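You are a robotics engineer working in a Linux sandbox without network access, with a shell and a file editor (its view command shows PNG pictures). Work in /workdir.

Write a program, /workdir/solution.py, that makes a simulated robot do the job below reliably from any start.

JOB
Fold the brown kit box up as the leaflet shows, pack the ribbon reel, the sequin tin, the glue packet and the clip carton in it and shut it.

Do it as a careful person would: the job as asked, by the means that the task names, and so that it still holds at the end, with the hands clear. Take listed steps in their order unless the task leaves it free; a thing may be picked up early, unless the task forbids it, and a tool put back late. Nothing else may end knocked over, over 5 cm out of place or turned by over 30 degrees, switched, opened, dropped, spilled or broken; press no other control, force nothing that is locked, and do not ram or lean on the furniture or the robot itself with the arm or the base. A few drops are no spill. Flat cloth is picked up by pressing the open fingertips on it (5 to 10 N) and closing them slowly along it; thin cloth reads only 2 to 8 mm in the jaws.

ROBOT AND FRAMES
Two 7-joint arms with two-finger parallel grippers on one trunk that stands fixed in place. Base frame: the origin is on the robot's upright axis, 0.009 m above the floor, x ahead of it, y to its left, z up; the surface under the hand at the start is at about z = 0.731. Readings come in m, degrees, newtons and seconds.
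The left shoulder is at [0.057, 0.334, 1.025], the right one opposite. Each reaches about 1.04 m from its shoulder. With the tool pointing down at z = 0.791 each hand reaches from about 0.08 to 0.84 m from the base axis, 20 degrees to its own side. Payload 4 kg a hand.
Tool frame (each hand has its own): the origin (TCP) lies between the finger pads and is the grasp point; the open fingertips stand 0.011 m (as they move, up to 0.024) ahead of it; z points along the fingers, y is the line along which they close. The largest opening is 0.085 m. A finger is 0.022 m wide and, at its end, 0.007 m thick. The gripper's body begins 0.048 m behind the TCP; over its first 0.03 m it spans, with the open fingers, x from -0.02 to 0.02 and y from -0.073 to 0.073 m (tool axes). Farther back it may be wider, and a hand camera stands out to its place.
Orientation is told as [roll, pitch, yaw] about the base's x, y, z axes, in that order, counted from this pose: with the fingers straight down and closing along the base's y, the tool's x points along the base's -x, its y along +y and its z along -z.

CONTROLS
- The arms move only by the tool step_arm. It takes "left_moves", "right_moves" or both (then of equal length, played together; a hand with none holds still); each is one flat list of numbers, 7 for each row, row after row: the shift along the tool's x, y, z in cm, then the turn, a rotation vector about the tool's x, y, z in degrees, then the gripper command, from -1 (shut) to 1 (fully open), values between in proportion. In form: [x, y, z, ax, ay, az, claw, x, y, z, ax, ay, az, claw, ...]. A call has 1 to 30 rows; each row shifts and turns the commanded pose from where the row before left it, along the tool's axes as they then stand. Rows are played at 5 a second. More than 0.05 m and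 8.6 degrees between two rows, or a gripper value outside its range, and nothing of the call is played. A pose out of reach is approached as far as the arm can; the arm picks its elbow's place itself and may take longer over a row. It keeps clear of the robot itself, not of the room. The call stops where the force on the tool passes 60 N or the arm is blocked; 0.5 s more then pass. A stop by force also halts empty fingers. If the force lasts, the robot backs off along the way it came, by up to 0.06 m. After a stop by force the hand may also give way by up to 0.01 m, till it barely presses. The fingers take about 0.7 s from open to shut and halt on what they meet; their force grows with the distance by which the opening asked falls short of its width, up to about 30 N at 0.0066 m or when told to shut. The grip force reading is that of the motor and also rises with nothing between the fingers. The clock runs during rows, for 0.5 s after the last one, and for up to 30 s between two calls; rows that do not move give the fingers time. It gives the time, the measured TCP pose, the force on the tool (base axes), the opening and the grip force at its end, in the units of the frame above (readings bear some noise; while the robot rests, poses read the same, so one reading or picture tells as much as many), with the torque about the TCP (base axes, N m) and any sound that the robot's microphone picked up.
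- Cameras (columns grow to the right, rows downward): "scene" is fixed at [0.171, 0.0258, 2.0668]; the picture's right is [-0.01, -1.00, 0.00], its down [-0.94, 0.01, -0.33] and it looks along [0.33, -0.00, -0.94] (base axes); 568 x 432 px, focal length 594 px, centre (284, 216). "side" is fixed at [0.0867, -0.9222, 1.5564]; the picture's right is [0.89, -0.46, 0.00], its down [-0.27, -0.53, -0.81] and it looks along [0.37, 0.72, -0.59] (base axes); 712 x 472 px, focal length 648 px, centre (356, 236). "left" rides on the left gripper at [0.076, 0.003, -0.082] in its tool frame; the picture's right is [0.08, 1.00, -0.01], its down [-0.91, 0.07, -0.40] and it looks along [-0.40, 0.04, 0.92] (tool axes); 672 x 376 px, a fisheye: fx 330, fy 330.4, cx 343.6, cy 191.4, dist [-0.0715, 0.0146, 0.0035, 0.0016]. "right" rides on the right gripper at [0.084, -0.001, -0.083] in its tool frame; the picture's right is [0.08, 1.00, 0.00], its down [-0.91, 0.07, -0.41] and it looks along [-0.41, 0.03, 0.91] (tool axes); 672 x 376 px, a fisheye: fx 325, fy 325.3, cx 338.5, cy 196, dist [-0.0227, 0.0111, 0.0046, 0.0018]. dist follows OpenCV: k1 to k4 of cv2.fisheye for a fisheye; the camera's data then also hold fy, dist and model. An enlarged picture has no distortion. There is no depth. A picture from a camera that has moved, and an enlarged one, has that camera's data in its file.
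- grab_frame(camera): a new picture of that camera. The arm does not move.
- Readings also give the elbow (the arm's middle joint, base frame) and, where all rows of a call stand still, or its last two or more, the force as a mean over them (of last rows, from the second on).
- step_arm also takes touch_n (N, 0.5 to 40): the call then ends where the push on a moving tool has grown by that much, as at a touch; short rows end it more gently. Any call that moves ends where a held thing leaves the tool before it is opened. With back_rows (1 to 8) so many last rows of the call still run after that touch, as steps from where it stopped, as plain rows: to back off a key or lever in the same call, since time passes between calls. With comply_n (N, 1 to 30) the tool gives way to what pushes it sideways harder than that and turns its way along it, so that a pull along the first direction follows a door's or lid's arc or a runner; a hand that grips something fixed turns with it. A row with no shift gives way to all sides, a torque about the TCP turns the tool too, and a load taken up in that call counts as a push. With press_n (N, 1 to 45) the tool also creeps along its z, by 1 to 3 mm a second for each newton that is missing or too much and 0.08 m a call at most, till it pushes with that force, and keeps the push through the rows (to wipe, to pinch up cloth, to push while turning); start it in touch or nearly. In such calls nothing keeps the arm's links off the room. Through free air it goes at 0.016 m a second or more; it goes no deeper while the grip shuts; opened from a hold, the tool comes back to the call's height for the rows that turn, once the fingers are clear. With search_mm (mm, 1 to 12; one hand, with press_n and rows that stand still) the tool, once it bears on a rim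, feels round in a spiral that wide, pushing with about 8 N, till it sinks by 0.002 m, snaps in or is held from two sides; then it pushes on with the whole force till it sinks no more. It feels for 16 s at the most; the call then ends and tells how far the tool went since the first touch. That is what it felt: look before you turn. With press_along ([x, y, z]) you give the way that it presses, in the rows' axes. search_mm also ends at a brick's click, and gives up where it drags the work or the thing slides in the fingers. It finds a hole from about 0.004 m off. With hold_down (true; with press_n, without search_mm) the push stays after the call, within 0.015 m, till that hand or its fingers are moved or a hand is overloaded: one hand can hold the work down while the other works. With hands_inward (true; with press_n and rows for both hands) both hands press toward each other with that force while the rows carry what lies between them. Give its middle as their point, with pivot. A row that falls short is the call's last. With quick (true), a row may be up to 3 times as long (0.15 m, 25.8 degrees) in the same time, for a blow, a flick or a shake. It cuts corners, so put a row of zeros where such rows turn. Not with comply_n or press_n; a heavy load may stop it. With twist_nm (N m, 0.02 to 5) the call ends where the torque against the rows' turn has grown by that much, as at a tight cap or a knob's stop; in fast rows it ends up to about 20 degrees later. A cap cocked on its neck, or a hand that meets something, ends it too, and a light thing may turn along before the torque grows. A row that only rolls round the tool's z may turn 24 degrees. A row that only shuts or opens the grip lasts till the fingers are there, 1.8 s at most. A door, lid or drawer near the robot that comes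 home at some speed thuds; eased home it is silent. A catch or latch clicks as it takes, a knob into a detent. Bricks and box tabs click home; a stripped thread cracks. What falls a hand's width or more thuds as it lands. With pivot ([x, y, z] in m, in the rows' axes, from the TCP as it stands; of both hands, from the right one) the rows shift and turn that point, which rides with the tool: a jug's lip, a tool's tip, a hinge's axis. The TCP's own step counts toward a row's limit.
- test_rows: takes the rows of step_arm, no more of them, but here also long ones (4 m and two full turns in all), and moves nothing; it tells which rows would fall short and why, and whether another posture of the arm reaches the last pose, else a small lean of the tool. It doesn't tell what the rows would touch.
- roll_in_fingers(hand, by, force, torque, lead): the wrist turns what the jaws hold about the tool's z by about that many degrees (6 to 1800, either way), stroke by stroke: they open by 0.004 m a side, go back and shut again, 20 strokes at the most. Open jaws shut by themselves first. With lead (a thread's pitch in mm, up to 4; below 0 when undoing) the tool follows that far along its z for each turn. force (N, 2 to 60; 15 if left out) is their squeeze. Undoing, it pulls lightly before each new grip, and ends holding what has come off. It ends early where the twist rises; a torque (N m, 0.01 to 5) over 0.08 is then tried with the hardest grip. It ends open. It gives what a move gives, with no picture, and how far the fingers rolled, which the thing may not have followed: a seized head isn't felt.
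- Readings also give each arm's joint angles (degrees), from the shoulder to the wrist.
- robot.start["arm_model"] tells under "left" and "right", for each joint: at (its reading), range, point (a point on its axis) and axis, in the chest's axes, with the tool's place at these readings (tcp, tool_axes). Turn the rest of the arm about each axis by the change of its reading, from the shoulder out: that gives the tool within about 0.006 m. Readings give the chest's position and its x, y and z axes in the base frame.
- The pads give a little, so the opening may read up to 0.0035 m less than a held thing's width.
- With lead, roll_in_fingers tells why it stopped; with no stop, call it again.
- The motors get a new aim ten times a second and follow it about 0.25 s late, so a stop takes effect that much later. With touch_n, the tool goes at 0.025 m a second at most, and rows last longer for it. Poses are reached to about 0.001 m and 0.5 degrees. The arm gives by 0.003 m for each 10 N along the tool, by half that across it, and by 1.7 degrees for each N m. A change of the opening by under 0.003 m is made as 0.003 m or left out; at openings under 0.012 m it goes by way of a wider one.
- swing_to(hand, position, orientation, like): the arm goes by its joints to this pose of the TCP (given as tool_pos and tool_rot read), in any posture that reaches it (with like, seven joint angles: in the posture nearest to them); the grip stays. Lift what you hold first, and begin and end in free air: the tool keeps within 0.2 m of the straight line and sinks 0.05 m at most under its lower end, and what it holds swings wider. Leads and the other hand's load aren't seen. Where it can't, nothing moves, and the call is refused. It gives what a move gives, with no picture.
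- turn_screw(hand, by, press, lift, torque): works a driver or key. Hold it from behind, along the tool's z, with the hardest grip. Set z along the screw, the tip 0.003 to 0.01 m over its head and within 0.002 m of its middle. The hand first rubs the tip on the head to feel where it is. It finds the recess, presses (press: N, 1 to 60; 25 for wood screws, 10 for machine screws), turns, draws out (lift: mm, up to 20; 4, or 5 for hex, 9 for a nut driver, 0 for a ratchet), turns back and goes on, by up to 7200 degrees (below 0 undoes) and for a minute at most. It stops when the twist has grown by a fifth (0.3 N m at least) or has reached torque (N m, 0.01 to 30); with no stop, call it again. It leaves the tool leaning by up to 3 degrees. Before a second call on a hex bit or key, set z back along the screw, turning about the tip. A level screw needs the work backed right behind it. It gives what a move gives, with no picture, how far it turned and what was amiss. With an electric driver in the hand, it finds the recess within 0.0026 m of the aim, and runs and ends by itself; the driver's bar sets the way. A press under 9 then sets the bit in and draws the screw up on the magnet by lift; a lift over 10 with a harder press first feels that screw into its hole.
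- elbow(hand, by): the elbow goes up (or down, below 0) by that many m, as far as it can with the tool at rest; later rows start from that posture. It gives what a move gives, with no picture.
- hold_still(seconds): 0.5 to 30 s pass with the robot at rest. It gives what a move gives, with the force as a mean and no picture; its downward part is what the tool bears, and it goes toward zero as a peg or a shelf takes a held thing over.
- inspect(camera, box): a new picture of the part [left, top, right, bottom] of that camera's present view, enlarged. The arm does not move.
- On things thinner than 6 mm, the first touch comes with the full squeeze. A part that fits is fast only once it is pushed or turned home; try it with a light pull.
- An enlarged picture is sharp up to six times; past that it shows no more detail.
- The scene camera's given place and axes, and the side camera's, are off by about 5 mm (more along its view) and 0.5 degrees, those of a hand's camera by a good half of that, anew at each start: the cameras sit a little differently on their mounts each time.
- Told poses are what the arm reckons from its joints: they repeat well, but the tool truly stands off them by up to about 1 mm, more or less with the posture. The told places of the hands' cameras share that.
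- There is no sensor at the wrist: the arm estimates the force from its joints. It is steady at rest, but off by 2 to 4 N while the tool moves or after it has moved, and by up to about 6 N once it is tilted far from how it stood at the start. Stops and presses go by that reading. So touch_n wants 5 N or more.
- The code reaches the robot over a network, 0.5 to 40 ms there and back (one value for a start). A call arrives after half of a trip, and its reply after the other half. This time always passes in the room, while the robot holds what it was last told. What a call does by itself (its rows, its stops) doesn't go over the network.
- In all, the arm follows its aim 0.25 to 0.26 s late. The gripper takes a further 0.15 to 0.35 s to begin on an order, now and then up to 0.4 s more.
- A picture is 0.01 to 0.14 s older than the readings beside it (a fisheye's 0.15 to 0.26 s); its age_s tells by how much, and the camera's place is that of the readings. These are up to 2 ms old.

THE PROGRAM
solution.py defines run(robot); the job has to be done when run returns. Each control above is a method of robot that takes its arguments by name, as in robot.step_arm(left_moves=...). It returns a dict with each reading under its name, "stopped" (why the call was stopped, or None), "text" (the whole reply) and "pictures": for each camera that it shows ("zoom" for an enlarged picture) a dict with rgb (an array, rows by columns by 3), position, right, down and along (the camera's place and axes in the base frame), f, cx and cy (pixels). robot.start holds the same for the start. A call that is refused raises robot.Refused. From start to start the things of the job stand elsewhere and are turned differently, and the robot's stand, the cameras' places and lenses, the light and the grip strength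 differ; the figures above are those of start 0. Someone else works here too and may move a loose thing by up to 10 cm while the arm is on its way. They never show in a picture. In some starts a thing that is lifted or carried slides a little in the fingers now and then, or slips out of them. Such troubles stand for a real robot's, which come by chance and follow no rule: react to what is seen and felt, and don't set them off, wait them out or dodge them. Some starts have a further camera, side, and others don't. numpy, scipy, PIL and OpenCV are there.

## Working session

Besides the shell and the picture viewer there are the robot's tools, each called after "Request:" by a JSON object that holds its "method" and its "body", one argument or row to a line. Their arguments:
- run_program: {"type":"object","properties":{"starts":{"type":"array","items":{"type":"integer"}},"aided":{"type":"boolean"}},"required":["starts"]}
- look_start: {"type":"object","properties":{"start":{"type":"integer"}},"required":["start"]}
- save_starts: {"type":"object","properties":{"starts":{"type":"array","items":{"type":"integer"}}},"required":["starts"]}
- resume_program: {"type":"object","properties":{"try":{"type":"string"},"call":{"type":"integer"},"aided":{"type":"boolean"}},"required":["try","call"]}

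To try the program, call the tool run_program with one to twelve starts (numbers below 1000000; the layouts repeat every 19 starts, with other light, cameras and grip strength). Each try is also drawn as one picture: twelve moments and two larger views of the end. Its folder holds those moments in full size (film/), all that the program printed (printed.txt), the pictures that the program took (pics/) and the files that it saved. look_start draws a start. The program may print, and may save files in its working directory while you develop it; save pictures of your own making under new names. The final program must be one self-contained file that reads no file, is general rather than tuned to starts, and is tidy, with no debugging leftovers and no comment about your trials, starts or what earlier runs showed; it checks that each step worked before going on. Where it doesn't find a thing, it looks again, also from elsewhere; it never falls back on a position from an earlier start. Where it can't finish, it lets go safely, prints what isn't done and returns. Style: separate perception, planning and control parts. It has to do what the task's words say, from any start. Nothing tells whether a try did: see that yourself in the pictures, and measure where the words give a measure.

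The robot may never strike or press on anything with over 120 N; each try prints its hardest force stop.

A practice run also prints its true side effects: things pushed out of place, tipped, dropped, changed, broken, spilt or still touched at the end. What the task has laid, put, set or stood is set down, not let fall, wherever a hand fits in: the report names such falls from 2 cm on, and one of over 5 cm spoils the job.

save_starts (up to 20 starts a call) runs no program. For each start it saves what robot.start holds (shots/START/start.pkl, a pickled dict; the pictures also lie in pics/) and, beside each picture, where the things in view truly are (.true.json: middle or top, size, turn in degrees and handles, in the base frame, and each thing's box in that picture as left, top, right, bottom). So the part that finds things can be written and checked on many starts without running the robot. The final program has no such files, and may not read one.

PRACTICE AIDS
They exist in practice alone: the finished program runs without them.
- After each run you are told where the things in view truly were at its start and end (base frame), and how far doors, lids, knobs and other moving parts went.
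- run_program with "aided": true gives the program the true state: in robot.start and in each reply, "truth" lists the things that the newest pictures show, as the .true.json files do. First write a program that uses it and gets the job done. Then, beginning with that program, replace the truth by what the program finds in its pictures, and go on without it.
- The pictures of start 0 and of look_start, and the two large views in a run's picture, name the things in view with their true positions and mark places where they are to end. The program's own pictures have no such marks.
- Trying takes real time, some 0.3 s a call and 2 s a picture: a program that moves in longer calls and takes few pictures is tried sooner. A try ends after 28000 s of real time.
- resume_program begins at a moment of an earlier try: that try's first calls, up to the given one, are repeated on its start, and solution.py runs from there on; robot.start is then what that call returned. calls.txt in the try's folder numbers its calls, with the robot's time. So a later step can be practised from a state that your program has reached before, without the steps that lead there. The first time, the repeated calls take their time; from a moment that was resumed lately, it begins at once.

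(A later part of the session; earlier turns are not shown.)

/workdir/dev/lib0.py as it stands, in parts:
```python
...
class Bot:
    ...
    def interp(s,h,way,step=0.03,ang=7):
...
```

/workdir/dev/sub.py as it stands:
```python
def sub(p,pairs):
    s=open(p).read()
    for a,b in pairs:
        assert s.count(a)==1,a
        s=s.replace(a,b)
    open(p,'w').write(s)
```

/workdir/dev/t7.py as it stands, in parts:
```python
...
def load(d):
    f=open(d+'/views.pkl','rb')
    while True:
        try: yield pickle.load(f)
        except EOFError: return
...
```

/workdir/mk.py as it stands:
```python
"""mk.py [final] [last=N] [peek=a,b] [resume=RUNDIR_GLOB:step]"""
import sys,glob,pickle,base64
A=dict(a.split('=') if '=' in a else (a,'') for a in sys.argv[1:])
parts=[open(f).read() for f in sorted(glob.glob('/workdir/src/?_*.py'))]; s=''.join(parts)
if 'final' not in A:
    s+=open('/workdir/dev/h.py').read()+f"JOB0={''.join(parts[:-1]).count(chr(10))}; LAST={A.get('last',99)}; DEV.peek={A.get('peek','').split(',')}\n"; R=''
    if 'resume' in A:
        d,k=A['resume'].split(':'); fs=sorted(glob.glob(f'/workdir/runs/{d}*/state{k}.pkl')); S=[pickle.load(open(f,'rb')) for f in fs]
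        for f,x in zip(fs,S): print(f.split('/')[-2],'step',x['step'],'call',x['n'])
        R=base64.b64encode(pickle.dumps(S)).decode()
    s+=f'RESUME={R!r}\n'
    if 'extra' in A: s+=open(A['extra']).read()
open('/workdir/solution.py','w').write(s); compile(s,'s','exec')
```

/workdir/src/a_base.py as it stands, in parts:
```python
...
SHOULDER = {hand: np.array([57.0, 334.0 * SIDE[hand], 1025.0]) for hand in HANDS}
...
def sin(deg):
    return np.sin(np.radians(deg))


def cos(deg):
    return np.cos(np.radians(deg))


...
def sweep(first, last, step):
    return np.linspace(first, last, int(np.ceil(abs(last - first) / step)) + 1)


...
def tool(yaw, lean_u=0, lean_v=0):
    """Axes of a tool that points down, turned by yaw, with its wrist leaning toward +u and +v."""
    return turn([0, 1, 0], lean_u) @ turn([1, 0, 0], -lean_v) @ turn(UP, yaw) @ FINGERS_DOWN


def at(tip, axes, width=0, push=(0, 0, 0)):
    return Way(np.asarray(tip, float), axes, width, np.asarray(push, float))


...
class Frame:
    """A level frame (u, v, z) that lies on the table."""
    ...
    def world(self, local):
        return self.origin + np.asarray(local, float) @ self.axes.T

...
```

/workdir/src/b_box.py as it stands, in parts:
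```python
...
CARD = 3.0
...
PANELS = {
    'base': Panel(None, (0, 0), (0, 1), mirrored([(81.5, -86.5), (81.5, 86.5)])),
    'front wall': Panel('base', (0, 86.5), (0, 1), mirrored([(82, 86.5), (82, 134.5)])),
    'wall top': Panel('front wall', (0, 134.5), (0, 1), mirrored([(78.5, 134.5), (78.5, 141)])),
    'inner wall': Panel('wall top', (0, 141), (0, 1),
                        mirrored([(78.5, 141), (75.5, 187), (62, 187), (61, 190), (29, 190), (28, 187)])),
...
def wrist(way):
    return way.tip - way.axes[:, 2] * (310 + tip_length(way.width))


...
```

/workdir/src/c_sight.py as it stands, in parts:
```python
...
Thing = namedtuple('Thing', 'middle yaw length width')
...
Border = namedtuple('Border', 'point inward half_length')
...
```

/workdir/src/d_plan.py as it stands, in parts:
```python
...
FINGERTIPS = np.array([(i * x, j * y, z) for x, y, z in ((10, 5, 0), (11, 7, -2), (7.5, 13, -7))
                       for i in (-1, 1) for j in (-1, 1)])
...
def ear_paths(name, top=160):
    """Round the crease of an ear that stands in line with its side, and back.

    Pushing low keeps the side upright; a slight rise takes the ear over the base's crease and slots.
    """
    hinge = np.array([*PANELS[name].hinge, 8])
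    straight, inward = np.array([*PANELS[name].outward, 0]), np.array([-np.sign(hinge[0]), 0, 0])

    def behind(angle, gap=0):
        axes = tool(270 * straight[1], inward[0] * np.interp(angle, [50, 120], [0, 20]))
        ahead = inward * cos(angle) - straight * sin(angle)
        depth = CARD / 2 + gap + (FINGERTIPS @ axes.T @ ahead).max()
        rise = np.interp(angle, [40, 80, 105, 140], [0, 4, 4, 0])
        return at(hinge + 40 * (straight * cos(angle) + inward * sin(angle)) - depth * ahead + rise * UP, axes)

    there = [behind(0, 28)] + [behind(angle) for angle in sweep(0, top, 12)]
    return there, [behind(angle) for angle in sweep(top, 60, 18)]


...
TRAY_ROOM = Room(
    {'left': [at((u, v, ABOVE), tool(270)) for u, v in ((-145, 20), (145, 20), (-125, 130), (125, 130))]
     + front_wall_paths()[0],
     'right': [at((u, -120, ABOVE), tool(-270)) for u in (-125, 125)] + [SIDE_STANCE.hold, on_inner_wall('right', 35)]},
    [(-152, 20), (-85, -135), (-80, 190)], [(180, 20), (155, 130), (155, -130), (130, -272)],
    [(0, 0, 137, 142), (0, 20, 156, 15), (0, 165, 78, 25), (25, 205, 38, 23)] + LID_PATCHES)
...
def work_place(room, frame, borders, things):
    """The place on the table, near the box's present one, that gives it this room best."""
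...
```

```bash
cd /workdir; grep -n "def tool" -A6 src/a_base.py; sed -n 185,265p src/d_plan.py; cat dev/t3.py
```

```text
64:def tool(yaw, lean_u=0, lean_v=0):
65-    """Axes of a tool that points down, turned by yaw, with its wrist leaning toward +u and +v."""
66-    return turn([0, 1, 0], lean_u) @ turn([1, 0, 0], -lean_v) @ turn(UP, yaw) @ FINGERS_DOWN
67-
68-
69-def at(tip, axes, width=0, push=(0, 0, 0)):
70-    return Way(np.asarray(tip, float), axes, width, np.asarray(push, float))
    return at(edge + [0, 10 + gap, lean / 5 - 12], tool(270, 0, lean), 0, (0, -force, 0))


# ------------------------------------------------------------------------ packing

THING_HEIGHT = 19.0
SPOTS = {'ribbon reel': (-32, 22), 'sequin tin': (32, 22), 'glue packet': (-29, -43), 'clip carton': (31, -43)}
RAISED = 215.0
OVER_BOX = at((-10, -10, 140), tool(180))
ASIDE = {'left': at((0, 250, RAISED), tool(180)), 'right': at((-40, -280, RAISED), tool(-180))}

# The open hand around a thing, the thing's size between the fingers and the room that the hand has there.
Grasp = namedtuple('Grasp', 'around span room')


def leaflet_points(frame, foot):
    """Points on the leaflet, which leans back from its foot."""
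    if not foot:
        return np.zeros((0, 3))
    along, up = (grid.reshape(-1, 1) for grid in np.meshgrid(sweep(-1, 1, 0.1), sweep(0, 260, 15)))
    feet = foot.point + along * foot.half_length * np.cross(UP, foot.inward)
    return frame.local(feet + up * (UP - 0.6 * foot.inward))


def obstacles(frame, angles, things, leaflet):
    """Points on the box, on loose things and on the leaflet."""
    points = [folded(name, outline, angles) for name, (outline, _) in RIMS.items()] + [leaflet_points(frame, leaflet)]
    octagon = np.array(mirrored([(0.3, -0.5), (0.5, -0.3), (0.5, 0.3), (0.3, 0.5)]))
    for thing in things:
        outline = rim(octagon * [thing.length, thing.width])[0]
        points.append(frame.local(Frame(*thing.middle, thing.yaw).world(outline)))
    return np.concatenate(points)


def grasp(thing, shape, hand, frame, points):
    """How to take a thing so that the hand keeps clear of these points, also as it shuts."""
    u, v, z = frame.local(thing.middle)
    z = max(z - 8, 7) if shape == 'askew' else 4
    if shape == 'disc':
        spans = dict.fromkeys(sweep(0, 345, 15), thing.width)
    else:
        spans = {thing.yaw - frame.yaw + yaw: thing.length if yaw % 180 else thing.width
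                 for yaw in range(0, 360, 90 if shape == 'askew' else 180)}

    def around(yaw, spare, rise=0):
        return at((u, v, z + rise), tool(yaw), min(spans[yaw] + spare, OPEN))

    def room(yaw, spare):
        ways = [around(yaw, -6)] + [around(yaw, spare, rise) for rise in (0, 36, 76)]
        return min(clearance(way, points).min() for way in ways)

    for spare in (16, 9):
        best = max(spans, key=lambda yaw: min(room(yaw, spare), 12) - abs(wrap(yaw - 150 * SIDE[hand])) / 40)
        if room(best, spare) > 0:
            break
    return Grasp(around(best, spare), spans[best], room(best, spare))


def viewing(grip):
    """Above a grip, drawn back so that the hand's camera looks nearly straight down on it."""
    return level(grip._replace(tip=grip.tip - 30 * grip.axes[:, 0]), 90)


def tipping(grip, thing, place, frame):
    """The left hand's grip taken over a place and leant about its thing's length, so that the thing topples."""
    u, v, _ = frame.local(place)
    axes = turn(UP, wrap(frame.yaw - thing.yaw, 180)) @ grip.axes
    return min((at((u, v, 50), turn([1, 0, 0], lean) @ axes, grip.width) for lean in (-35, 35)),
               key=lambda way: abs(np.linalg.norm(frame.world(wrist(way)) - SHOULDER['left']) - np.mean(WRIST_REACH)))


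def shove_path(name, contact, force=4):
    """From a contact with a thing's top to its spot, bearing on it all the way."""
    shift = np.append(np.subtract(SPOTS[name], contact.tip[:2]), 0)
    push = force * (0.5 * shift / max(np.linalg.norm(shift), 10) - UP)
    return [at(contact.tip, contact.axes, 0, -force * UP), at(contact.tip + shift, contact.axes, 0, push)]


def carry_path(name, grip, points):
    """From a grip to over the thing's spot: round the far side of the raised lid, as low as these points allow."""
    u, v, _ = grip.tip
import pickle,time
exec(''.join(open('src/'+f).read() for f in('a_base.py','b_box.py','c_sight.py','d_plan.py')))
from PIL import Image
L=pickle.load(open('dev/lay.pkl','rb')); ims=[]
def margins(room,F,B,T):
    o=[]
    for b,p in zip(B,(room.near,room.far)):
        q=(plane(F.world(np.c_[p,np.zeros(len(p))]))-plane(b.point))/plane(b.inward); o.append(np.maximum(q.real,abs(q.imag)-b.half_length-50).min())
    P=np.array(room.patches); g=[]
    for t in T:
        d=np.abs(F.local(t.middle)[:2]-P[:,:2])-P[:,2:]; g.append((np.linalg.norm(np.maximum(d,0),axis=1)+np.minimum(d.max(1),0)).min()-34)
    r=np.concatenate([np.linalg.norm(F.world([wrist(x) for x in w])-SHOULDER[h],axis=1) for h,w in room.poses.items()])
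    return np.round([*o,min(g),r.min(),r.max()]).astype(int)
for n,(t,B,I) in list(L.items())[8:]:
    F=Frame(*t); B=[Border(*b) for b in B]; T=[Thing(np.array(i['centre'])*1000,i['yaw'],*(np.array(i['size'][:2])*1000)) for i in I.values()]
    t0=time.time(); A=work_place(TRAY_ROOM,F,B,T); C=work_place(LID_ROOM,A,B,T); f=lambda F: np.round([*F.origin[:2],F.yaw]).astype(int)
    print(n,f(F),dragging(F,A,B[0])['right'].tip[:2],f(A),margins(TRAY_ROOM,A,B,T),f(C),margins(LID_ROOM,C,B,T),'%.1f'%(time.time()-t0))
```

```bash
cd /workdir && sed -n 272,360p src/d_plan.py; python3 - <<'EOF'
import pickle
exec(''.join(open('src/'+f).read() for f in('a_base.py','b_box.py','c_sight.py','d_plan.py')))
L=pickle.load(open('dev/lay.pkl','rb'))
def ear2(name,lu,lv):
    hinge = np.array([*PANELS[name].hinge, 8])
    straight, inward = np.array([*PANELS[name].outward, 0]), np.array([-np.sign(hinge[0]), 0, 0])
    def behind(angle, gap=0):
        axes = tool(270 * straight[1], inward[0] * np.interp(angle, *lu), straight[1]*np.interp(angle,*lv))
        ahead = inward * cos(angle) - straight * sin(angle)
        depth = CARD / 2 + gap + (FINGERTIPS @ axes.T @ ahead).max()
        return at(hinge + 40 * (straight * cos(angle) + inward * sin(angle)) - depth * ahead, axes)
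    return [behind(0, 28)] + [behind(a) for a in sweep(0,160,12)]
for n,(t,B,I) in L.items():
    F=Frame(*t); B=[Border(*b) for b in B]; T=[Thing(np.array(i['centre'])*1000,i['yaw'],*(np.array(i['size'][:2])*1000)) for i in I.values()]
    A=work_place(TRAY_ROOM,F,B,T); o=[]
    R=lambda h,w: np.linalg.norm(A.world([wrist(x) for x in w])-SHOULDER[h],axis=1)
    for h,e in(('left','front'),('right','back')):
        r=R(h,TRAY_ROOM.poses[h]); o.append(f'| {r.min():.0f}-{r.max():.0f}')
        for lu,lv in ((([50,120],[0,20]),([0,1],[0,0])),(([0,12,45,120],[0,-12,-12,20]),([0,1],[0,0]))):
            r=np.concatenate([R(h,ear2(f'{s} {e} ear',lu,lv)) for s in('near','far')]); o.append(f'{r.min():.0f}-{r.max():.0f}')
    print(n,*o)
EOF
```

```text
        lane = max(sweep(low, 192, 10), key=room)
        corners = [(152, -375, lane), (152, -230, lane), (152, -160, max(lane, high)), (112, -85, max(lane, high))]
        path = [level(grip, low), at((u, min(v, -375), low), grip.axes, grip.width)]
    else:
        corners = []
        share = min(1, 150 / max(abs(u), abs(v), 1))
        path = [level(grip, low)] + [at((share * u, share * v, z), grip.axes, grip.width) for z in (low, high)]
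    return path + [at(corner, axes, grip.width) for corner in corners + [(*SPOTS[name], z) for z in (high, 53)]]


# ------------------------------------------------------------------------ where to work

# The room that a stage needs, in the box's frame: each hand's outermost poses, the points that must lie on the table,
# those that must stay short of the leaflet, and the patches (middle, half sizes) where no loose thing may be.
Room = namedtuple('Room', 'poses near far patches')
LID_PATCHES = [(0, -110, 82, 25), (0, -220, 117, 70), (0, -315, 68, 20)]
TRAY_ROOM = Room(
    {'left': [at((u, v, ABOVE), tool(270)) for u, v in ((-145, 20), (145, 20), (-125, 130), (125, 130))]
     + front_wall_paths()[0],
     'right': [at((u, -120, ABOVE), tool(-270)) for u in (-125, 125)] + [SIDE_STANCE.hold, on_inner_wall('right', 35)]},
    [(-152, 20), (-85, -135), (-80, 190)], [(180, 20), (155, 130), (155, -130), (130, -272)],
    [(0, 0, 137, 142), (0, 20, 156, 15), (0, 165, 78, 25), (25, 205, 38, 23)] + LID_PATCHES)
LID_ROOM = Room(
    {'left': [WING_STANCE.hold, LID_STANCE.hold, at((30, 20, 100), tool(180))],
     'right': [way for flap in (*WINGS, LID_FLAP) for way in flap.approach()]
     + [at((u, v, 68), tool(270)) for u, v in ((152, -160), (112, -85))]
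     + [holding_flap(55, 72), holding_flap(0, 60), at((0, -350, 50), behind_lid(0, 0).axes)]},
    [(-140, -245), (-90, 90), (-15, -365)], [(170, -245), (175, -160), (175, -375), (100, 90)],
    [(0, 0, 85, 90), (0, -245, 148, 15), (0, -352, 15, 20)] + LID_PATCHES)


def plane(points):
    return np.asarray(points, float)[..., :2] @ [1, 1j]


def work_place(room, frame, borders, things):
    """The place on the table, near the box's present one, that gives it this room best."""
    x, y, yaw = (np.append(grid, now)[:, None] for grid, now in zip(
        np.meshgrid(sweep(360, 640, 8), sweep(-140, 280, 8), sweep(-24, 21, 3)), [*frame.origin[:2], frame.yaw]))

    def lack(margin):
        return np.sum(np.minimum(margin, 0) ** 2, axis=1)

    def crowding(origin, spin):
        cost = 0
        for border, points in zip(borders, (room.near, room.far)):
            if border:
                places = (origin + spin * plane(points) - plane(border.point)) / plane(border.inward)
                margin = np.maximum(places.real, np.abs(places.imag) - border.half_length - 50)
                cost += lack(margin) + 0.05 * lack(margin - 20)
        for thing in things:
            place, patches = (plane(thing.middle) - origin) / spin, np.array(room.patches)
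            gaps = np.abs(np.stack([place.real, place.imag], axis=-1) - patches[:, :2]) - patches[:, 2:]
            gap = np.linalg.norm(np.maximum(gaps, 0), axis=-1) + np.minimum(gaps.max(axis=-1), 0)
            margin = gap.min(axis=1, keepdims=True) - 34
            cost += lack(margin) + 0.05 * lack(margin - 20)
        return cost

    origin, spin = x + 1j * y, np.exp(1j * np.radians(yaw))
    cost = crowding(origin, spin) + 0.05 * crowding((origin + origin[-1]) / 2, np.sqrt(spin * spin[-1]))
    for hand in HANDS:
        wrists = np.array([wrist(way) for way in room.poses[hand]])
        reach = np.hypot(np.abs(origin + spin * plane(wrists) - plane(SHOULDER[hand])),
                         frame.origin[2] + wrists[:, 2] - SHOULDER[hand][2])
        margin = np.minimum(reach - WRIST_REACH[0], WRIST_REACH[1] - reach)
        cost += 2 * lack(margin) + 0.05 * lack(margin - 30)
    shift = np.abs(origin - origin[-1] + (spin - spin[-1]) * plane([(0, 150), (0, -300)])).mean(axis=1)
    best = np.argmin(cost + 0.3 * shift + 15 * (shift > 0) + 10 * lack(24 - np.abs(yaw)))
    return Frame(x[best, 0], y[best, 0], frame.origin[2], yaw[best, 0])


def surveying(frame):
    """Poses, in the base frame, from which both hands see the blank from three sides."""
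    x, y, z = frame.world([0, -60, 0])
    x = np.clip(x, 400, 520)
    return [{hand: at((x, y + 140 * SIDE[hand], z + height), tool(yaw * SIDE[hand])) for hand in HANDS}
            for yaw, height in ((20, 210), (135, 150), (270, 180))]


def dragging(frame, goal, edge):
    """Where the two hands press on the box to slide it: far apart, over the table and with their wrists bent.

    The hand that has the longer way presses harder, or its fingers would slip on the card.
    """
    def worth(way):
        support = (frame.world(way.tip) - edge.point) @ edge.inward if edge else np.inf
        return 10 * min(support - 35, 0) - way.tip[0] - way.tip[1]

    choice = [at((u, v, CARD + 3), tool(-270, 10, -10)) for u in (0, 25) for v in sweep(-210, -110, 10)]
20 | 312-588 315-558 286-587 | 435-531 432-547 427-547
21 | 349-626 361-601 333-630 | 482-580 472-594 466-594
24 | 424-706 437-681 408-711 | 491-617 477-622 465-623
27 | 423-697 409-655 378-684 | 432-590 415-578 399-597
29 | 325-576 321-483 307-505 | 380-615 363-603 334-632
32 | 390-671 376-604 348-631 | 307-483 281-466 263-490
33 | 438-698 440-607 423-628 | 450-693 437-683 406-712
37 | 354-631 358-602 329-630 | 454-557 441-567 434-567
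0 | 415-699 404-634 377-661 | 472-693 458-682 432-709
1 | 312-588 315-559 286-588 | 435-531 432-547 427-547
2 | 339-615 352-591 324-620 | 481-578 475-593 469-593
3 | 362-643 348-576 321-603 | 440-650 424-638 399-664
4 | 332-612 346-588 318-617 | 531-650 517-659 506-659
5 | 424-706 437-681 408-711 | 491-617 477-622 465-623
6 | 397-669 381-627 350-656 | 496-666 481-654 463-676
7 | 347-617 331-577 301-605 | 481-631 465-624 450-638
8 | 423-697 409-655 378-684 | 432-590 415-578 399-597
9 | 366-645 353-576 327-602 | 446-665 432-654 405-680
10 | 325-576 321-483 307-505 | 380-615 363-603 334-632
11 | 411-693 427-670 398-699 | 498-617 483-624 473-624
12 | 418-694 409-618 385-643 | 454-689 441-679 412-707
13 | 396-676 380-620 350-648 | 310-450 284-434 273-453
14 | 438-698 440-607 423-628 | 450-693 437-683 406-712
15 | 392-667 377-623 347-652 | 392-531 373-525 361-537
16 | 401-682 389-614 362-641 | 478-701 464-690 436-717
17 | 371-651 356-596 326-624 | 326-466 303-453 291-470
18 | 354-631 358-602 329-630 | 454-557 441-567 434-567
```

```bash
cd /workdir && diff -r src old/src_079 && python3 - <<'EOF'
exec(open('dev/sub.py').read())
sub('src/d_plan.py',[
("""    Pushing low keeps the side upright; a slight rise takes the ear over the base's crease and slots.
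""","""    The fingertips lead and push low: a side that leant inward would drag a front ear's tip into the creases beside it.
    A slight rise takes the ear over the base's crease and slots.
"""),
("""
    def behind(angle, gap=0):
        axes = tool(270 * straight[1], inward[0] * np.interp(angle, [50, 120], [0, 20]))
""","""    lead = 12 * (straight[1] > 0)

    def behind(angle, gap=0):
        axes = tool(270 * straight[1], inward[0] * np.interp(angle, [0, 11, 50, 120], [0, -lead, -lead, 20]))
""")])
EOF
python3 mk.py last=2 extra=dev/x_ear.py; diff -r src old/src_079
```

```text
diff -r src/d_plan.py old/src_079/d_plan.py
93,94c93
<     The fingertips lead and push low: a side that leant inward would drag a front ear's tip into the creases beside it.
<     A slight rise takes the ear over the base's crease and slots.
---
>     Pushing low keeps the side upright; a slight rise takes the ear over the base's crease and slots.
98d96
<     lead = 12 * (straight[1] > 0)
101c99
<         axes = tool(270 * straight[1], inward[0] * np.interp(angle, [0, 11, 50, 120], [0, -lead, -lead, 20]))
---
>         axes = tool(270 * straight[1], inward[0] * np.interp(angle, [50, 120], [0, 20]))
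```

Request:
{"method": "run_program", "body": {
  "starts": [236,191,232,233],
  "aided": true
}}

```text
start 236: the program ran to its end; ended at 211 s after 156 calls; force stops 0; side effects: kit box is still touched; picture: runs/082_start236/film.png
truly, at the start (base frame, m): brown kit box middle [0.495, 0.039, 0.74], turned 172.0 degrees; ribbon reel middle [0.504, 0.297, 0.748], turned -71.0 degrees; brown kit box inside top [0.494, 0.037, 0.742], turned 172.0 degrees; sequin tin middle [0.57, 0.335, 0.749], turned -51.0 degrees; glue packet middle [0.51, -0.346, 0.749], turned -110.0 degrees; clip carton middle [0.681, -0.387, 0.748], turned -143.0 degrees; brown kit box lid flap middle [0.453, -0.276, 0.74], turned to 0.0 degrees (shut 90.0, open 0.0); brown kit box lid middle [0.466, -0.176, 0.74], turned to -0.0 degrees (shut 90.0, open 0.0); brown kit box left lid wing middle [0.56, -0.192, 0.74], turned to 0.0 degrees (shut 90.0, open 0.0); brown kit box right lid wing middle [0.371, -0.166, 0.74], turned to 0.0 degrees (shut 90.0, open 0.0); brown kit box right front ear middle [0.405, 0.164, 0.74], turned to -0.0 degrees (shut 90.0, open 0.0); brown kit box front wall middle [0.509, 0.148, 0.74], turned to -0.0 degrees (shut 90.0, open 0.0); brown kit box wall top middle [0.513, 0.175, 0.74], turned to -0.0 degrees (shut 90.0, open 0.0); brown kit box back wall middle [0.48, -0.071, 0.74], turned to -0.0 degrees (shut 90.0, open 0.0); brown kit box inner wall middle [0.517, 0.202, 0.74], turned to 0.0 degrees (shut 90.0, open 0.0); brown kit box right side middle [0.39, 0.053, 0.74], turned to -0.0 degrees (shut 90.0, open 0.0)
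truly, at the end (base frame, m): brown kit box middle [0.51, 0.036, 0.74], turned 164.0 degrees; ribbon reel middle [0.504, 0.297, 0.748], turned -71.0 degrees; brown kit box inside top [0.51, 0.034, 0.742], turned 164.0 degrees; sequin tin middle [0.57, 0.335, 0.749], turned -51.0 degrees; glue packet middle [0.51, -0.346, 0.749], turned -110.0 degrees; clip carton middle [0.681, -0.387, 0.748], turned -143.0 degrees; brown kit box right side middle [0.429, 0.06, 0.764], turned to 82.3 degrees (shut 90.0, open 0.0); brown kit box right front ear middle [0.48, 0.133, 0.768], turned to 86.8 degrees (shut 90.0, open 0.0); brown kit box left front ear middle [0.588, 0.101, 0.769], turned to 88.8 degrees (shut 90.0, open 0.0); brown kit box left side middle [0.592, 0.012, 0.764], turned to 80.7 degrees (shut 90.0, open 0.0); brown kit box front wall middle [0.541, 0.143, 0.74], turned to 0.0 degrees (shut 90.0, open 0.0); brown kit box right back ear middle [0.431, -0.03, 0.768], turned to 85.1 degrees (shut 90.0, open 0.0); brown kit box left back ear middle [0.543, -0.062, 0.768], turned to 85.2 degrees (shut 90.0, open 0.0); brown kit box wall top middle [0.549, 0.169, 0.74], turned to -0.0 degrees (shut 90.0, open 0.0); brown kit box back wall middle [0.479, -0.07, 0.74], turned to 0.0 degrees (shut 90.0, open 0.0); brown kit box inner wall middle [0.556, 0.195, 0.74], turned to -0.0 degrees (shut 90.0, open 0.0)
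truly, parts that move: brown kit box lid flap turns from 90 (shut) to 0 (open) degrees: 0 at the start, 0 to 0 on the way, 0 at the end; brown kit box lid turns from 90 (shut) to 0 (open) degrees: -0 at the start, -0 to -0 on the way, -0 at the end; brown kit box left lid wing turns from 90 (shut) to 0 (open) degrees: 0 at the start, 0 to 0.1 on the way, 0.1 at the end; brown kit box right lid wing turns from 90 (shut) to 0 (open) degrees: 0 at the start, 0 to 0.1 on the way, 0.1 at the end; brown kit box right front ear turns from 90 (shut) to 0 (open) degrees: -0 at the start, -13.7 to 154.8 on the way, 86.8 at the end; brown kit box front wall turns from 90 (shut) to 0 (open) degrees: -0 at the start, -0 to -0 on the way, 0 at the end; brown kit box wall top turns from 90 (shut) to 0 (open) degrees: -0 at the start, -0 to -0 on the way, -0 at the end; brown kit box back wall turns from 90 (shut) to 0 (open) degrees: -0 at the start, -0 to -0 on the way, 0 at the end
The box is folded, packed and shut.

start 191: the program ran to its end; ended at 191 s after 138 calls; force stops 0; side effects: kit box is still touched; picture: runs/082_start191/film.png
truly, at the start (base frame, m): brown kit box middle [0.425, 0.105, 0.735], turned 156.0 degrees; ribbon reel middle [0.437, 0.362, 0.742], turned -88.0 degrees; brown kit box inside top [0.424, 0.103, 0.736], turned 156.0 degrees; sequin tin middle [0.529, 0.384, 0.744], turned -91.0 degrees; glue packet middle [0.398, -0.291, 0.744], turned -116.0 degrees; clip carton middle [0.497, -0.324, 0.743], turned -125.0 degrees; brown kit box left back ear middle [0.477, -0.038, 0.735], turned to 0.0 degrees (shut 90.0, open 0.0); brown kit box left lid wing middle [0.425, -0.134, 0.735], turned to 0.0 degrees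 (shut 90.0, open 0.0); brown kit box left side middle [0.522, 0.063, 0.735], turned to -0.0 degrees (shut 90.0, open 0.0); brown kit box back wall middle [0.381, 0.003, 0.735], turned to -0.0 degrees (shut 90.0, open 0.0); brown kit box lid middle [0.338, -0.093, 0.735], turned to -0.0 degrees (shut 90.0, open 0.0); brown kit box inner wall middle [0.491, 0.256, 0.735], turned to 0.0 degrees (shut 90.0, open 0.0); brown kit box wall top middle [0.48, 0.232, 0.735], turned to -0.0 degrees (shut 90.0, open 0.0); brown kit box right front ear middle [0.373, 0.25, 0.735], turned to -0.0 degrees (shut 90.0, open 0.0); brown kit box front wall middle [0.469, 0.206, 0.735], turned to -0.0 degrees (shut 90.0, open 0.0); box leaflet middle [0.752, 0.096, 0.866], turned -104.0 degrees
truly, at the end (base frame, m): brown kit box middle [0.425, 0.105, 0.735], turned 156.0 degrees; ribbon reel middle [0.437, 0.362, 0.742], turned -88.0 degrees; brown kit box inside top [0.425, 0.103, 0.736], turned 156.0 degrees; sequin tin middle [0.529, 0.384, 0.744], turned -91.0 degrees; glue packet middle [0.398, -0.291, 0.744], turned -116.0 degrees; clip carton middle [0.497, -0.324, 0.743], turned -125.0 degrees; brown kit box right front ear middle [0.408, 0.205, 0.763], turned to 87.1 degrees (shut 90.0, open 0.0); brown kit box right side middle [0.348, 0.139, 0.759], turned to 82.2 degrees (shut 90.0, open 0.0); brown kit box left front ear middle [0.511, 0.159, 0.763], turned to 87.4 degrees (shut 90.0, open 0.0); brown kit box left side middle [0.503, 0.07, 0.759], turned to 81.1 degrees (shut 90.0, open 0.0); brown kit box front wall middle [0.47, 0.206, 0.735], turned to 0.0 degrees (shut 90.0, open 0.0); brown kit box right back ear middle [0.338, 0.05, 0.762], turned to 86.3 degrees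 (shut 90.0, open 0.0); brown kit box left back ear middle [0.445, 0.003, 0.763], turned to 84.9 degrees (shut 90.0, open 0.0); brown kit box wall top middle [0.481, 0.231, 0.735], turned to -0.0 degrees (shut 90.0, open 0.0); brown kit box back wall middle [0.381, 0.003, 0.735], turned to 0.0 degrees (shut 90.0, open 0.0); brown kit box inner wall middle [0.491, 0.256, 0.735], turned to 0.0 degrees (shut 90.0, open 0.0)
truly, parts that move: brown kit box left back ear turns from 90 (shut) to 0 (open) degrees: 0 at the start, -9.6 to 151.3 on the way, 84.9 at the end; brown kit box left lid wing turns from 90 (shut) to 0 (open) degrees: 0 at the start, 0 to 0 on the way, 0 at the end; brown kit box left side turns from 90 (shut) to 0 (open) degrees: -0 at the start, -0 to 139.1 on the way, 81.1 at the end; brown kit box back wall turns from 90 (shut) to 0 (open) degrees: -0 at the start, -0 to -0 on the way, 0 at the end; brown kit box lid turns from 90 (shut) to 0 (open) degrees: -0 at the start, -0 to -0 on the way, -0 at the end; brown kit box inner wall turns from 90 (shut) to 0 (open) degrees: 0 at the start, 0 to 0 on the way, 0 at the end; brown kit box wall top turns from 90 (shut) to 0 (open) degrees: -0 at the start, -0 to -0 on the way, -0 at the end; brown kit box right front ear turns from 90 (shut) to 0 (open) degrees: -0 at the start, -13.3 to 155.1 on the way, 87.1 at the end
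The box is folded, packed and shut.

start 232: the program ran to its end; ended at 222 s after 165 calls; force stops 0; side effects: kit box is still touched; picture: runs/082_start232/film.png
truly, at the start (base frame, m): brown kit box middle [0.48, 0.219, 0.731], turned -170.0 degrees; ribbon reel middle [0.449, 0.468, 0.739], turned -83.0 degrees; brown kit box inside top [0.48, 0.218, 0.733], turned -170.0 degrees; sequin tin middle [0.593, 0.451, 0.74], turned -76.0 degrees; glue packet middle [0.513, -0.182, 0.739], turned -54.0 degrees; clip carton middle [0.595, -0.218, 0.739], turned -74.0 degrees; brown kit box inner wall middle [0.451, 0.382, 0.731], turned to 0.0 degrees (shut 90.0, open 0.0); brown kit box wall top middle [0.456, 0.355, 0.731], turned to -0.0 degrees (shut 90.0, open 0.0); brown kit box front wall middle [0.461, 0.328, 0.731], turned to -0.0 degrees (shut 90.0, open 0.0); brown kit box left front ear middle [0.564, 0.348, 0.731], turned to -0.0 degrees (shut 90.0, open 0.0); brown kit box lid flap middle [0.534, -0.093, 0.731], turned to 0.0 degrees (shut 90.0, open 0.0); brown kit box lid middle [0.517, 0.006, 0.731], turned to 0.0 degrees (shut 90.0, open 0.0); brown kit box left lid wing middle [0.611, 0.019, 0.731], turned to 0.0 degrees (shut 90.0, open 0.0); brown kit box right front ear middle [0.356, 0.312, 0.731], turned to -0.0 degrees (shut 90.0, open 0.0); brown kit box right lid wing middle [0.423, -0.013, 0.731], turned to 0.0 degrees (shut 90.0, open 0.0); brown kit box left side middle [0.584, 0.237, 0.731], turned to 0.0 degrees (shut 90.0, open 0.0)
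truly, at the end (base frame, m): brown kit box middle [0.485, 0.186, 0.731], turned 168.0 degrees; ribbon reel middle [0.449, 0.468, 0.739], turned -83.0 degrees; brown kit box inside top [0.485, 0.184, 0.733], turned 168.0 degrees; sequin tin middle [0.593, 0.451, 0.74], turned -76.0 degrees; glue packet middle [0.513, -0.182, 0.739], turned -54.0 degrees; clip carton middle [0.595, -0.218, 0.739], turned -74.0 degrees; brown kit box right side middle [0.402, 0.204, 0.755], turned to 81.8 degrees (shut 90.0, open 0.0); brown kit box right front ear middle [0.448, 0.281, 0.759], turned to 86.6 degrees (shut 90.0, open 0.0); brown kit box left front ear middle [0.558, 0.257, 0.76], turned to 86.8 degrees (shut 90.0, open 0.0); brown kit box left side middle [0.568, 0.168, 0.755], turned to 81.3 degrees (shut 90.0, open 0.0); brown kit box front wall middle [0.508, 0.294, 0.732], turned to 0.0 degrees (shut 90.0, open 0.0); brown kit box right back ear middle [0.41, 0.114, 0.759], turned to 84.6 degrees (shut 90.0, open 0.0); brown kit box left back ear middle [0.524, 0.09, 0.759], turned to 85.9 degrees (shut 90.0, open 0.0); brown kit box wall top middle [0.514, 0.321, 0.732], turned to -0.0 degrees (shut 90.0, open 0.0); brown kit box back wall middle [0.462, 0.078, 0.731], turned to 0.0 degrees (shut 90.0, open 0.0); brown kit box inner wall middle [0.52, 0.347, 0.732], turned to -0.0 degrees (shut 90.0, open 0.0)
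truly, parts that move: brown kit box inner wall turns from 90 (shut) to 0 (open) degrees: 0 at the start, 0 to 0 on the way, -0 at the end; brown kit box wall top turns from 90 (shut) to 0 (open) degrees: -0 at the start, -0 to -0 on the way, -0 at the end; brown kit box front wall turns from 90 (shut) to 0 (open) degrees: -0 at the start, -0 to -0 on the way, 0 at the end; brown kit box left front ear turns from 90 (shut) to 0 (open) degrees: -0 at the start, -11.7 to 155 on the way, 86.8 at the end; brown kit box lid flap turns from 90 (shut) to 0 (open) degrees: 0 at the start, 0 to 0 on the way, 0 at the end; brown kit box lid turns from 90 (shut) to 0 (open) degrees: 0 at the start, 0 to 0 on the way, -0 at the end; brown kit box left lid wing turns from 90 (shut) to 0 (open) degrees: 0 at the start, 0 to 0.1 on the way, 0.1 at the end; brown kit box right front ear turns from 90 (shut) to 0 (open) degrees: -0 at the start, -12.8 to 155.1 on the way, 86.6 at the end
The box is folded, packed and shut.

start 233: the program ran to its end; ended at 203 s after 147 calls; force stops 0; side effects: kit box is still touched; picture: runs/082_start233/film.png
truly, at the start (base frame, m): brown kit box middle [0.566, 0.078, 0.733], turned 157.0 degrees; ribbon reel middle [0.589, 0.318, 0.74], turned -81.0 degrees; brown kit box inside top [0.565, 0.077, 0.734], turned 157.0 degrees; sequin tin middle [0.649, 0.34, 0.742], turned -97.0 degrees; glue packet middle [0.446, -0.397, 0.74], turned -134.0 degrees; clip carton middle [0.59, -0.331, 0.74], turned -83.0 degrees; brown kit box lid flap middle [0.442, -0.214, 0.733], turned to 0.0 degrees (shut 90.0, open 0.0); brown kit box right front ear middle [0.513, 0.223, 0.733], turned to -0.0 degrees (shut 90.0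, open 0.0); brown kit box left lid wing middle [0.568, -0.161, 0.733], turned to 0.0 degrees (shut 90.0, open 0.0); brown kit box lid middle [0.481, -0.121, 0.733], turned to 0.0 degrees (shut 90.0, open 0.0); brown kit box right side middle [0.469, 0.12, 0.733], turned to 0.0 degrees (shut 90.0, open 0.0); brown kit box front wall middle [0.609, 0.18, 0.733], turned to -0.0 degrees (shut 90.0, open 0.0); brown kit box wall top middle [0.62, 0.205, 0.733], turned to -0.0 degrees (shut 90.0, open 0.0); brown kit box inner wall middle [0.631, 0.23, 0.733], turned to 0.0 degrees (shut 90.0, open 0.0); brown kit box right lid wing middle [0.392, -0.086, 0.733], turned to 0.0 degrees (shut 90.0, open 0.0); brown kit box back wall middle [0.523, -0.024, 0.733], turned to -0.0 degrees (shut 90.0, open 0.0)
truly, at the end (base frame, m): brown kit box middle [0.548, 0.074, 0.733], turned 156.0 degrees; ribbon reel middle [0.589, 0.318, 0.74], turned -81.0 degrees; brown kit box inside top [0.547, 0.073, 0.734], turned 156.0 degrees; sequin tin middle [0.649, 0.34, 0.742], turned -97.0 degrees; glue packet middle [0.446, -0.397, 0.74], turned -134.0 degrees; clip carton middle [0.59, -0.331, 0.74], turned -83.0 degrees; brown kit box right side middle [0.471, 0.108, 0.757], turned to 82.8 degrees (shut 90.0, open 0.0); brown kit box right front ear middle [0.532, 0.174, 0.76], turned to 86.7 degrees (shut 90.0, open 0.0); brown kit box left front ear middle [0.633, 0.128, 0.761], turned to 88.1 degrees (shut 90.0, open 0.0); brown kit box left side middle [0.626, 0.04, 0.757], turned to 81.7 degrees (shut 90.0, open 0.0); brown kit box front wall middle [0.593, 0.175, 0.733], turned to 0.0 degrees (shut 90.0, open 0.0); brown kit box right back ear middle [0.461, 0.019, 0.76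], turned to 84.7 degrees (shut 90.0, open 0.0); brown kit box left back ear middle [0.567, -0.028, 0.76], turned to 85.0 degrees (shut 90.0, open 0.0); brown kit box wall top middle [0.604, 0.2, 0.733], turned to -0.0 degrees (shut 90.0, open 0.0); brown kit box back wall middle [0.503, -0.027, 0.733], turned to 0.0 degrees (shut 90.0, open 0.0); brown kit box inner wall middle [0.615, 0.225, 0.733], turned to -0.0 degrees (shut 90.0, open 0.0)
truly, parts that move: brown kit box lid flap turns from 90 (shut) to 0 (open) degrees: 0 at the start, 0 to 0 on the way, 0 at the end; brown kit box right front ear turns from 90 (shut) to 0 (open) degrees: -0 at the start, -16.1 to 154.5 on the way, 86.7 at the end; brown kit box left lid wing turns from 90 (shut) to 0 (open) degrees: 0 at the start, 0 to 0 on the way, 0 at the end; brown kit box lid turns from 90 (shut) to 0 (open) degrees: 0 at the start, 0 to 0 on the way, -0 at the end; brown kit box right side turns from 90 (shut) to 0 (open) degrees: 0 at the start, 0 to 141.8 on the way, 82.8 at the end; brown kit box front wall turns from 90 (shut) to 0 (open) degrees: -0 at the start, -0 to -0 on the way, 0 at the end; brown kit box wall top turns from 90 (shut) to 0 (open) degrees: -0 at the start, -0 to -0 on the way, -0 at the end; brown kit box inner wall turns from 90 (shut) to 0 (open) degrees: 0 at the start, 0 to 0 on the way, -0 at the end
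The box is folded, packed and shut.
```

```bash
cd /workdir && grep -E "EAR|FAILED|SHORT" runs/082_*/log.txt | cut -c10-220
```

```text
start191/log.txt:EAR far front ear -0/82/1.2 7/85/2.0 11/86/2.2 23/86/3.0 34/86/3.7 45/86/4.5 56/86/4.8 69/86/5.4 81/86/5.9 156/78/6.3 
start191/log.txt:EAR rest 87/72/19.8
start191/log.txt:EAR near front ear -1/84/1.2 4/89/1.6 10/89/1.7 21/89/1.9 33/89/2.1 46/89/2.4 58/87/4.1 70/87/4.2 81/87/4.8 155/81/5.3 
start191/log.txt:EAR rest 87/80/11.4
start191/log.txt:EAR far back ear -0/72/0.8 151/82/4.8 
start191/log.txt:EAR rest 85/81/9.8
start191/log.txt:EAR near back ear -1/80/1.1 154/83/4.4 
start191/log.txt:EAR rest 86/82/8.8
start232/log.txt:EAR far front ear -0/83/1.2 6/88/1.7 11/88/1.9 23/88/2.4 34/88/2.8 46/87/3.8 58/87/4.1 70/86/5.1 82/86/6.2 154/81/5.5 
start232/log.txt:EAR rest 87/75/16.6
start232/log.txt:EAR near front ear -1/83/1.2 5/89/1.6 10/90/1.5 21/90/1.6 33/89/1.9 46/89/2.2 58/87/3.8 70/87/4.6 81/87/5.0 155/80/5.7 
start232/log.txt:EAR rest 87/80/11.9
start232/log.txt:EAR far back ear -0/75/0.9 153/82/4.9 
start232/log.txt:EAR rest 86/81/9.7
start232/log.txt:EAR near back ear -0/80/1.1 151/82/5.0 
start232/log.txt:EAR rest 85/82/9.2
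start233/log.txt:EAR far front ear -1/83/1.2 6/86/1.8 10/86/2.1 20/86/2.8 34/86/3.7 46/86/4.6 56/87/4.1 68/87/4.8 80/87/4.8 155/80/5.8 
start233/log.txt:EAR rest 88/79/12.6
start233/log.txt:EAR near front ear -4/84/0.8 3/91/1.4 10/91/1.3 22/91/1.2 34/91/1.1 46/90/1.2 57/88/3.5 69/86/5.4 81/86/6.0 154/80/5.7 
start233/log.txt:EAR rest 87/80/11.6
start233/log.txt:EAR far back ear -1/79/1.1 152/83/4.6 
start233/log.txt:EAR rest 85/82/9.3
start233/log.txt:EAR near back ear -4/80/0.5 151/83/4.4 
start233/log.txt:EAR rest 85/83/8.3
start236/log.txt:EAR far front ear -0/83/1.2 6/86/1.9 10/86/2.1 23/86/3.0 34/86/3.7 46/86/4.4 58/87/3.8 70/87/4.2 83/87/4.9 156/79/5.8 
start236/log.txt:EAR rest 89/75/16.8
start236/log.txt:EAR near front ear -1/84/1.2 5/88/1.6 10/90/1.5 22/90/1.6 32/90/1.7 45/89/1.9 58/88/3.2 69/87/4.2 81/87/4.7 155/81/5.4 
start236/log.txt:EAR rest 87/80/11.5
start236/log.txt:EAR far back ear -0/75/0.9 152/82/4.8 
start236/log.txt:EAR rest 85/81/10.2
start236/log.txt:EAR near back ear -1/80/1.1 151/83/4.5 
start236/log.txt:EAR rest 85/82/8.7
```

```bash
cd /workdir && python3 - <<'EOF'
exec(open('dev/sub.py').read())
if '[40, 80, 105, 140]' in open('src/d_plan.py').read():
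    sub('src/d_plan.py',[("[40, 80, 105, 140]","[11, 70, 105, 140]")])
EOF
python3 mk.py last=2 extra=dev/x_ear.py; diff -r src old/src_079
```

```text
diff -r src/d_plan.py old/src_079/d_plan.py
93,94c93
<     The fingertips lead and push low: a side that leant inward would drag a front ear's tip into the creases beside it.
<     A slight rise takes the ear over the base's crease and slots.
---
>     Pushing low keeps the side upright; a slight rise takes the ear over the base's crease and slots.
98d96
<     lead = 12 * (straight[1] > 0)
101c99
<         axes = tool(270 * straight[1], inward[0] * np.interp(angle, [0, 11, 50, 120], [0, -lead, -lead, 20]))
---
>         axes = tool(270 * straight[1], inward[0] * np.interp(angle, [50, 120], [0, 20]))
104c102
<         rise = np.interp(angle, [11, 70, 105, 140], [0, 4, 4, 0])
---
>         rise = np.interp(angle, [40, 80, 105, 140], [0, 4, 4, 0])
```

Request:
{"method": "run_program", "body": {
  "starts": [236,233],
  "aided": true
}}

```text
start 236: the program ran to its end; ended at 210 s after 156 calls; force stops 0; side effects: kit box is still touched; picture: runs/083_start236/film.png
truly, at the start (base frame, m): brown kit box middle [0.495, 0.039, 0.74], turned 172.0 degrees; ribbon reel middle [0.504, 0.297, 0.748], turned -71.0 degrees; brown kit box inside top [0.494, 0.037, 0.742], turned 172.0 degrees; sequin tin middle [0.57, 0.335, 0.749], turned -51.0 degrees; glue packet middle [0.51, -0.346, 0.749], turned -110.0 degrees; clip carton middle [0.681, -0.387, 0.748], turned -143.0 degrees; brown kit box lid flap middle [0.453, -0.276, 0.74], turned to 0.0 degrees (shut 90.0, open 0.0); brown kit box lid middle [0.466, -0.176, 0.74], turned to -0.0 degrees (shut 90.0, open 0.0); brown kit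 box left lid wing middle [0.56, -0.192, 0.74], turned to 0.0 degrees (shut 90.0, open 0.0); brown kit box right lid wing middle [0.371, -0.166, 0.74], turned to 0.0 degrees (shut 90.0, open 0.0); brown kit box right front ear middle [0.405, 0.164, 0.74], turned to -0.0 degrees (shut 90.0, open 0.0); brown kit box front wall middle [0.509, 0.148, 0.74], turned to -0.0 degrees (shut 90.0, open 0.0); brown kit box wall top middle [0.513, 0.175, 0.74], turned to -0.0 degrees (shut 90.0, open 0.0); brown kit box back wall middle [0.48, -0.071, 0.74], turned to -0.0 degrees (shut 90.0, open 0.0); brown kit box inner wall middle [0.517, 0.202, 0.74], turned to 0.0 degrees (shut 90.0, open 0.0); brown kit box right side middle [0.39, 0.053, 0.74], turned to -0.0 degrees (shut 90.0, open 0.0)
truly, at the end (base frame, m): brown kit box middle [0.508, 0.036, 0.74], turned 164.0 degrees; ribbon reel middle [0.504, 0.297, 0.748], turned -71.0 degrees; brown kit box inside top [0.508, 0.035, 0.742], turned 164.0 degrees; sequin tin middle [0.57, 0.335, 0.749], turned -51.0 degrees; glue packet middle [0.51, -0.346, 0.749], turned -110.0 degrees; clip carton middle [0.681, -0.387, 0.748], turned -143.0 degrees; brown kit box right side middle [0.427, 0.059, 0.764], turned to 82.1 degrees (shut 90.0, open 0.0); brown kit box right front ear middle [0.478, 0.133, 0.768], turned to 86.6 degrees (shut 90.0, open 0.0); brown kit box left front ear middle [0.585, 0.103, 0.768], turned to 87.2 degrees (shut 90.0, open 0.0); brown kit box left side middle [0.59, 0.013, 0.764], turned to 81.6 degrees (shut 90.0, open 0.0); brown kit box front wall middle [0.538, 0.143, 0.74], turned to 0.0 degrees (shut 90.0, open 0.0); brown kit box right back ear middle [0.429, -0.03, 0.768], turned to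 85.0 degrees (shut 90.0, open 0.0); brown kit box left back ear middle [0.541, -0.061, 0.768], turned to 85.6 degrees (shut 90.0, open 0.0); brown kit box wall top middle [0.546, 0.169, 0.74], turned to -0.0 degrees (shut 90.0, open 0.0); brown kit box back wall middle [0.478, -0.07, 0.74], turned to 0.0 degrees (shut 90.0, open 0.0); brown kit box inner wall middle [0.553, 0.195, 0.74], turned to -0.0 degrees (shut 90.0, open 0.0)
truly, parts that move: brown kit box lid flap turns from 90 (shut) to 0 (open) degrees: 0 at the start, 0 to 0 on the way, 0 at the end; brown kit box lid turns from 90 (shut) to 0 (open) degrees: -0 at the start, -0 to -0 on the way, -0 at the end; brown kit box left lid wing turns from 90 (shut) to 0 (open) degrees: 0 at the start, 0 to 0.1 on the way, 0.1 at the end; brown kit box right lid wing turns from 90 (shut) to 0 (open) degrees: 0 at the start, 0 to 0.1 on the way, 0.1 at the end; brown kit box right front ear turns from 90 (shut) to 0 (open) degrees: -0 at the start, -13 to 154.9 on the way, 86.6 at the end; brown kit box front wall turns from 90 (shut) to 0 (open) degrees: -0 at the start, -0 to -0 on the way, 0 at the end; brown kit box wall top turns from 90 (shut) to 0 (open) degrees: -0 at the start, -0 to -0 on the way, -0 at the end; brown kit box back wall turns from 90 (shut) to 0 (open) degrees: -0 at the start, -0 to -0 on the way, 0 at the end
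The box is folded, packed and shut.

start 233: the program ran to its end; ended at 201 s after 147 calls; force stops 0; side effects: kit box is still touched; picture: runs/083_start233/film.png
truly, at the start (base frame, m): brown kit box middle [0.566, 0.078, 0.733], turned 157.0 degrees; ribbon reel middle [0.589, 0.318, 0.74], turned -81.0 degrees; brown kit box inside top [0.565, 0.077, 0.734], turned 157.0 degrees; sequin tin middle [0.649, 0.34, 0.742], turned -97.0 degrees; glue packet middle [0.446, -0.397, 0.74], turned -134.0 degrees; clip carton middle [0.59, -0.331, 0.74], turned -83.0 degrees; brown kit box lid flap middle [0.442, -0.214, 0.733], turned to 0.0 degrees (shut 90.0, open 0.0); brown kit box right front ear middle [0.513, 0.223, 0.733], turned to -0.0 degrees (shut 90.0, open 0.0); brown kit box left lid wing middle [0.568, -0.161, 0.733], turned to 0.0 degrees (shut 90.0, open 0.0); brown kit box lid middle [0.481, -0.121, 0.733], turned to 0.0 degrees (shut 90.0, open 0.0); brown kit box right side middle [0.469, 0.12, 0.733], turned to 0.0 degrees (shut 90.0, open 0.0); brown kit box front wall middle [0.609, 0.18, 0.733], turned to -0.0 degrees (shut 90.0, open 0.0); brown kit box wall top middle [0.62, 0.205, 0.733], turned to -0.0 degrees (shut 90.0, open 0.0); brown kit box inner wall middle [0.631, 0.23, 0.733], turned to 0.0 degrees (shut 90.0, open 0.0); brown kit box right lid wing middle [0.392, -0.086, 0.733], turned to 0.0 degrees (shut 90.0, open 0.0); brown kit box back wall middle [0.523, -0.024, 0.733], turned to -0.0 degrees (shut 90.0, open 0.0)
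truly, at the end (base frame, m): brown kit box middle [0.548, 0.075, 0.733], turned 156.0 degrees; ribbon reel middle [0.589, 0.318, 0.74], turned -81.0 degrees; brown kit box inside top [0.547, 0.073, 0.734], turned 156.0 degrees; sequin tin middle [0.649, 0.34, 0.742], turned -97.0 degrees; glue packet middle [0.446, -0.397, 0.74], turned -134.0 degrees; clip carton middle [0.59, -0.331, 0.74], turned -83.0 degrees; brown kit box right side middle [0.471, 0.109, 0.757], turned to 82.5 degrees (shut 90.0, open 0.0); brown kit box right front ear middle [0.531, 0.175, 0.76], turned to 86.9 degrees (shut 90.0, open 0.0); brown kit box left side middle [0.626, 0.04, 0.757], turned to 81.5 degrees (shut 90.0, open 0.0); brown kit box left front ear middle [0.634, 0.129, 0.761], turned to 87.5 degrees (shut 90.0, open 0.0); brown kit box front wall middle [0.593, 0.176, 0.733], turned to 0.0 degrees (shut 90.0, open 0.0); brown kit box right back ear middle [0.46, 0.02, 0.76], turned to 84.4 degrees (shut 90.0, open 0.0); brown kit box left back ear middle [0.567, -0.027, 0.76], turned to 85.4 degrees (shut 90.0, open 0.0); brown kit box wall top middle [0.604, 0.201, 0.733], turned to -0.0 degrees (shut 90.0, open 0.0); brown kit box back wall middle [0.503, -0.027, 0.733], turned to 0.0 degrees (shut 90.0, open 0.0); brown kit box inner wall middle [0.615, 0.226, 0.733], turned to -0.0 degrees (shut 90.0, open 0.0)
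truly, parts that move: brown kit box lid flap turns from 90 (shut) to 0 (open) degrees: 0 at the start, 0 to 0 on the way, 0 at the end; brown kit box right front ear turns from 90 (shut) to 0 (open) degrees: -0 at the start, -14.1 to 155.5 on the way, 86.9 at the end; brown kit box left lid wing turns from 90 (shut) to 0 (open) degrees: 0 at the start, 0 to 0 on the way, 0 at the end; brown kit box lid turns from 90 (shut) to 0 (open) degrees: 0 at the start, 0 to 0 on the way, -0 at the end; brown kit box right side turns from 90 (shut) to 0 (open) degrees: 0 at the start, 0 to 141.2 on the way, 82.5 at the end; brown kit box front wall turns from 90 (shut) to 0 (open) degrees: -0 at the start, -0 to -0 on the way, 0 at the end; brown kit box wall top turns from 90 (shut) to 0 (open) degrees: -0 at the start, -0 to -0 on the way, -0 at the end; brown kit box inner wall turns from 90 (shut) to 0 (open) degrees: 0 at the start, 0 to 0 on the way, -0 at the end
The box is folded, packed and shut.
```

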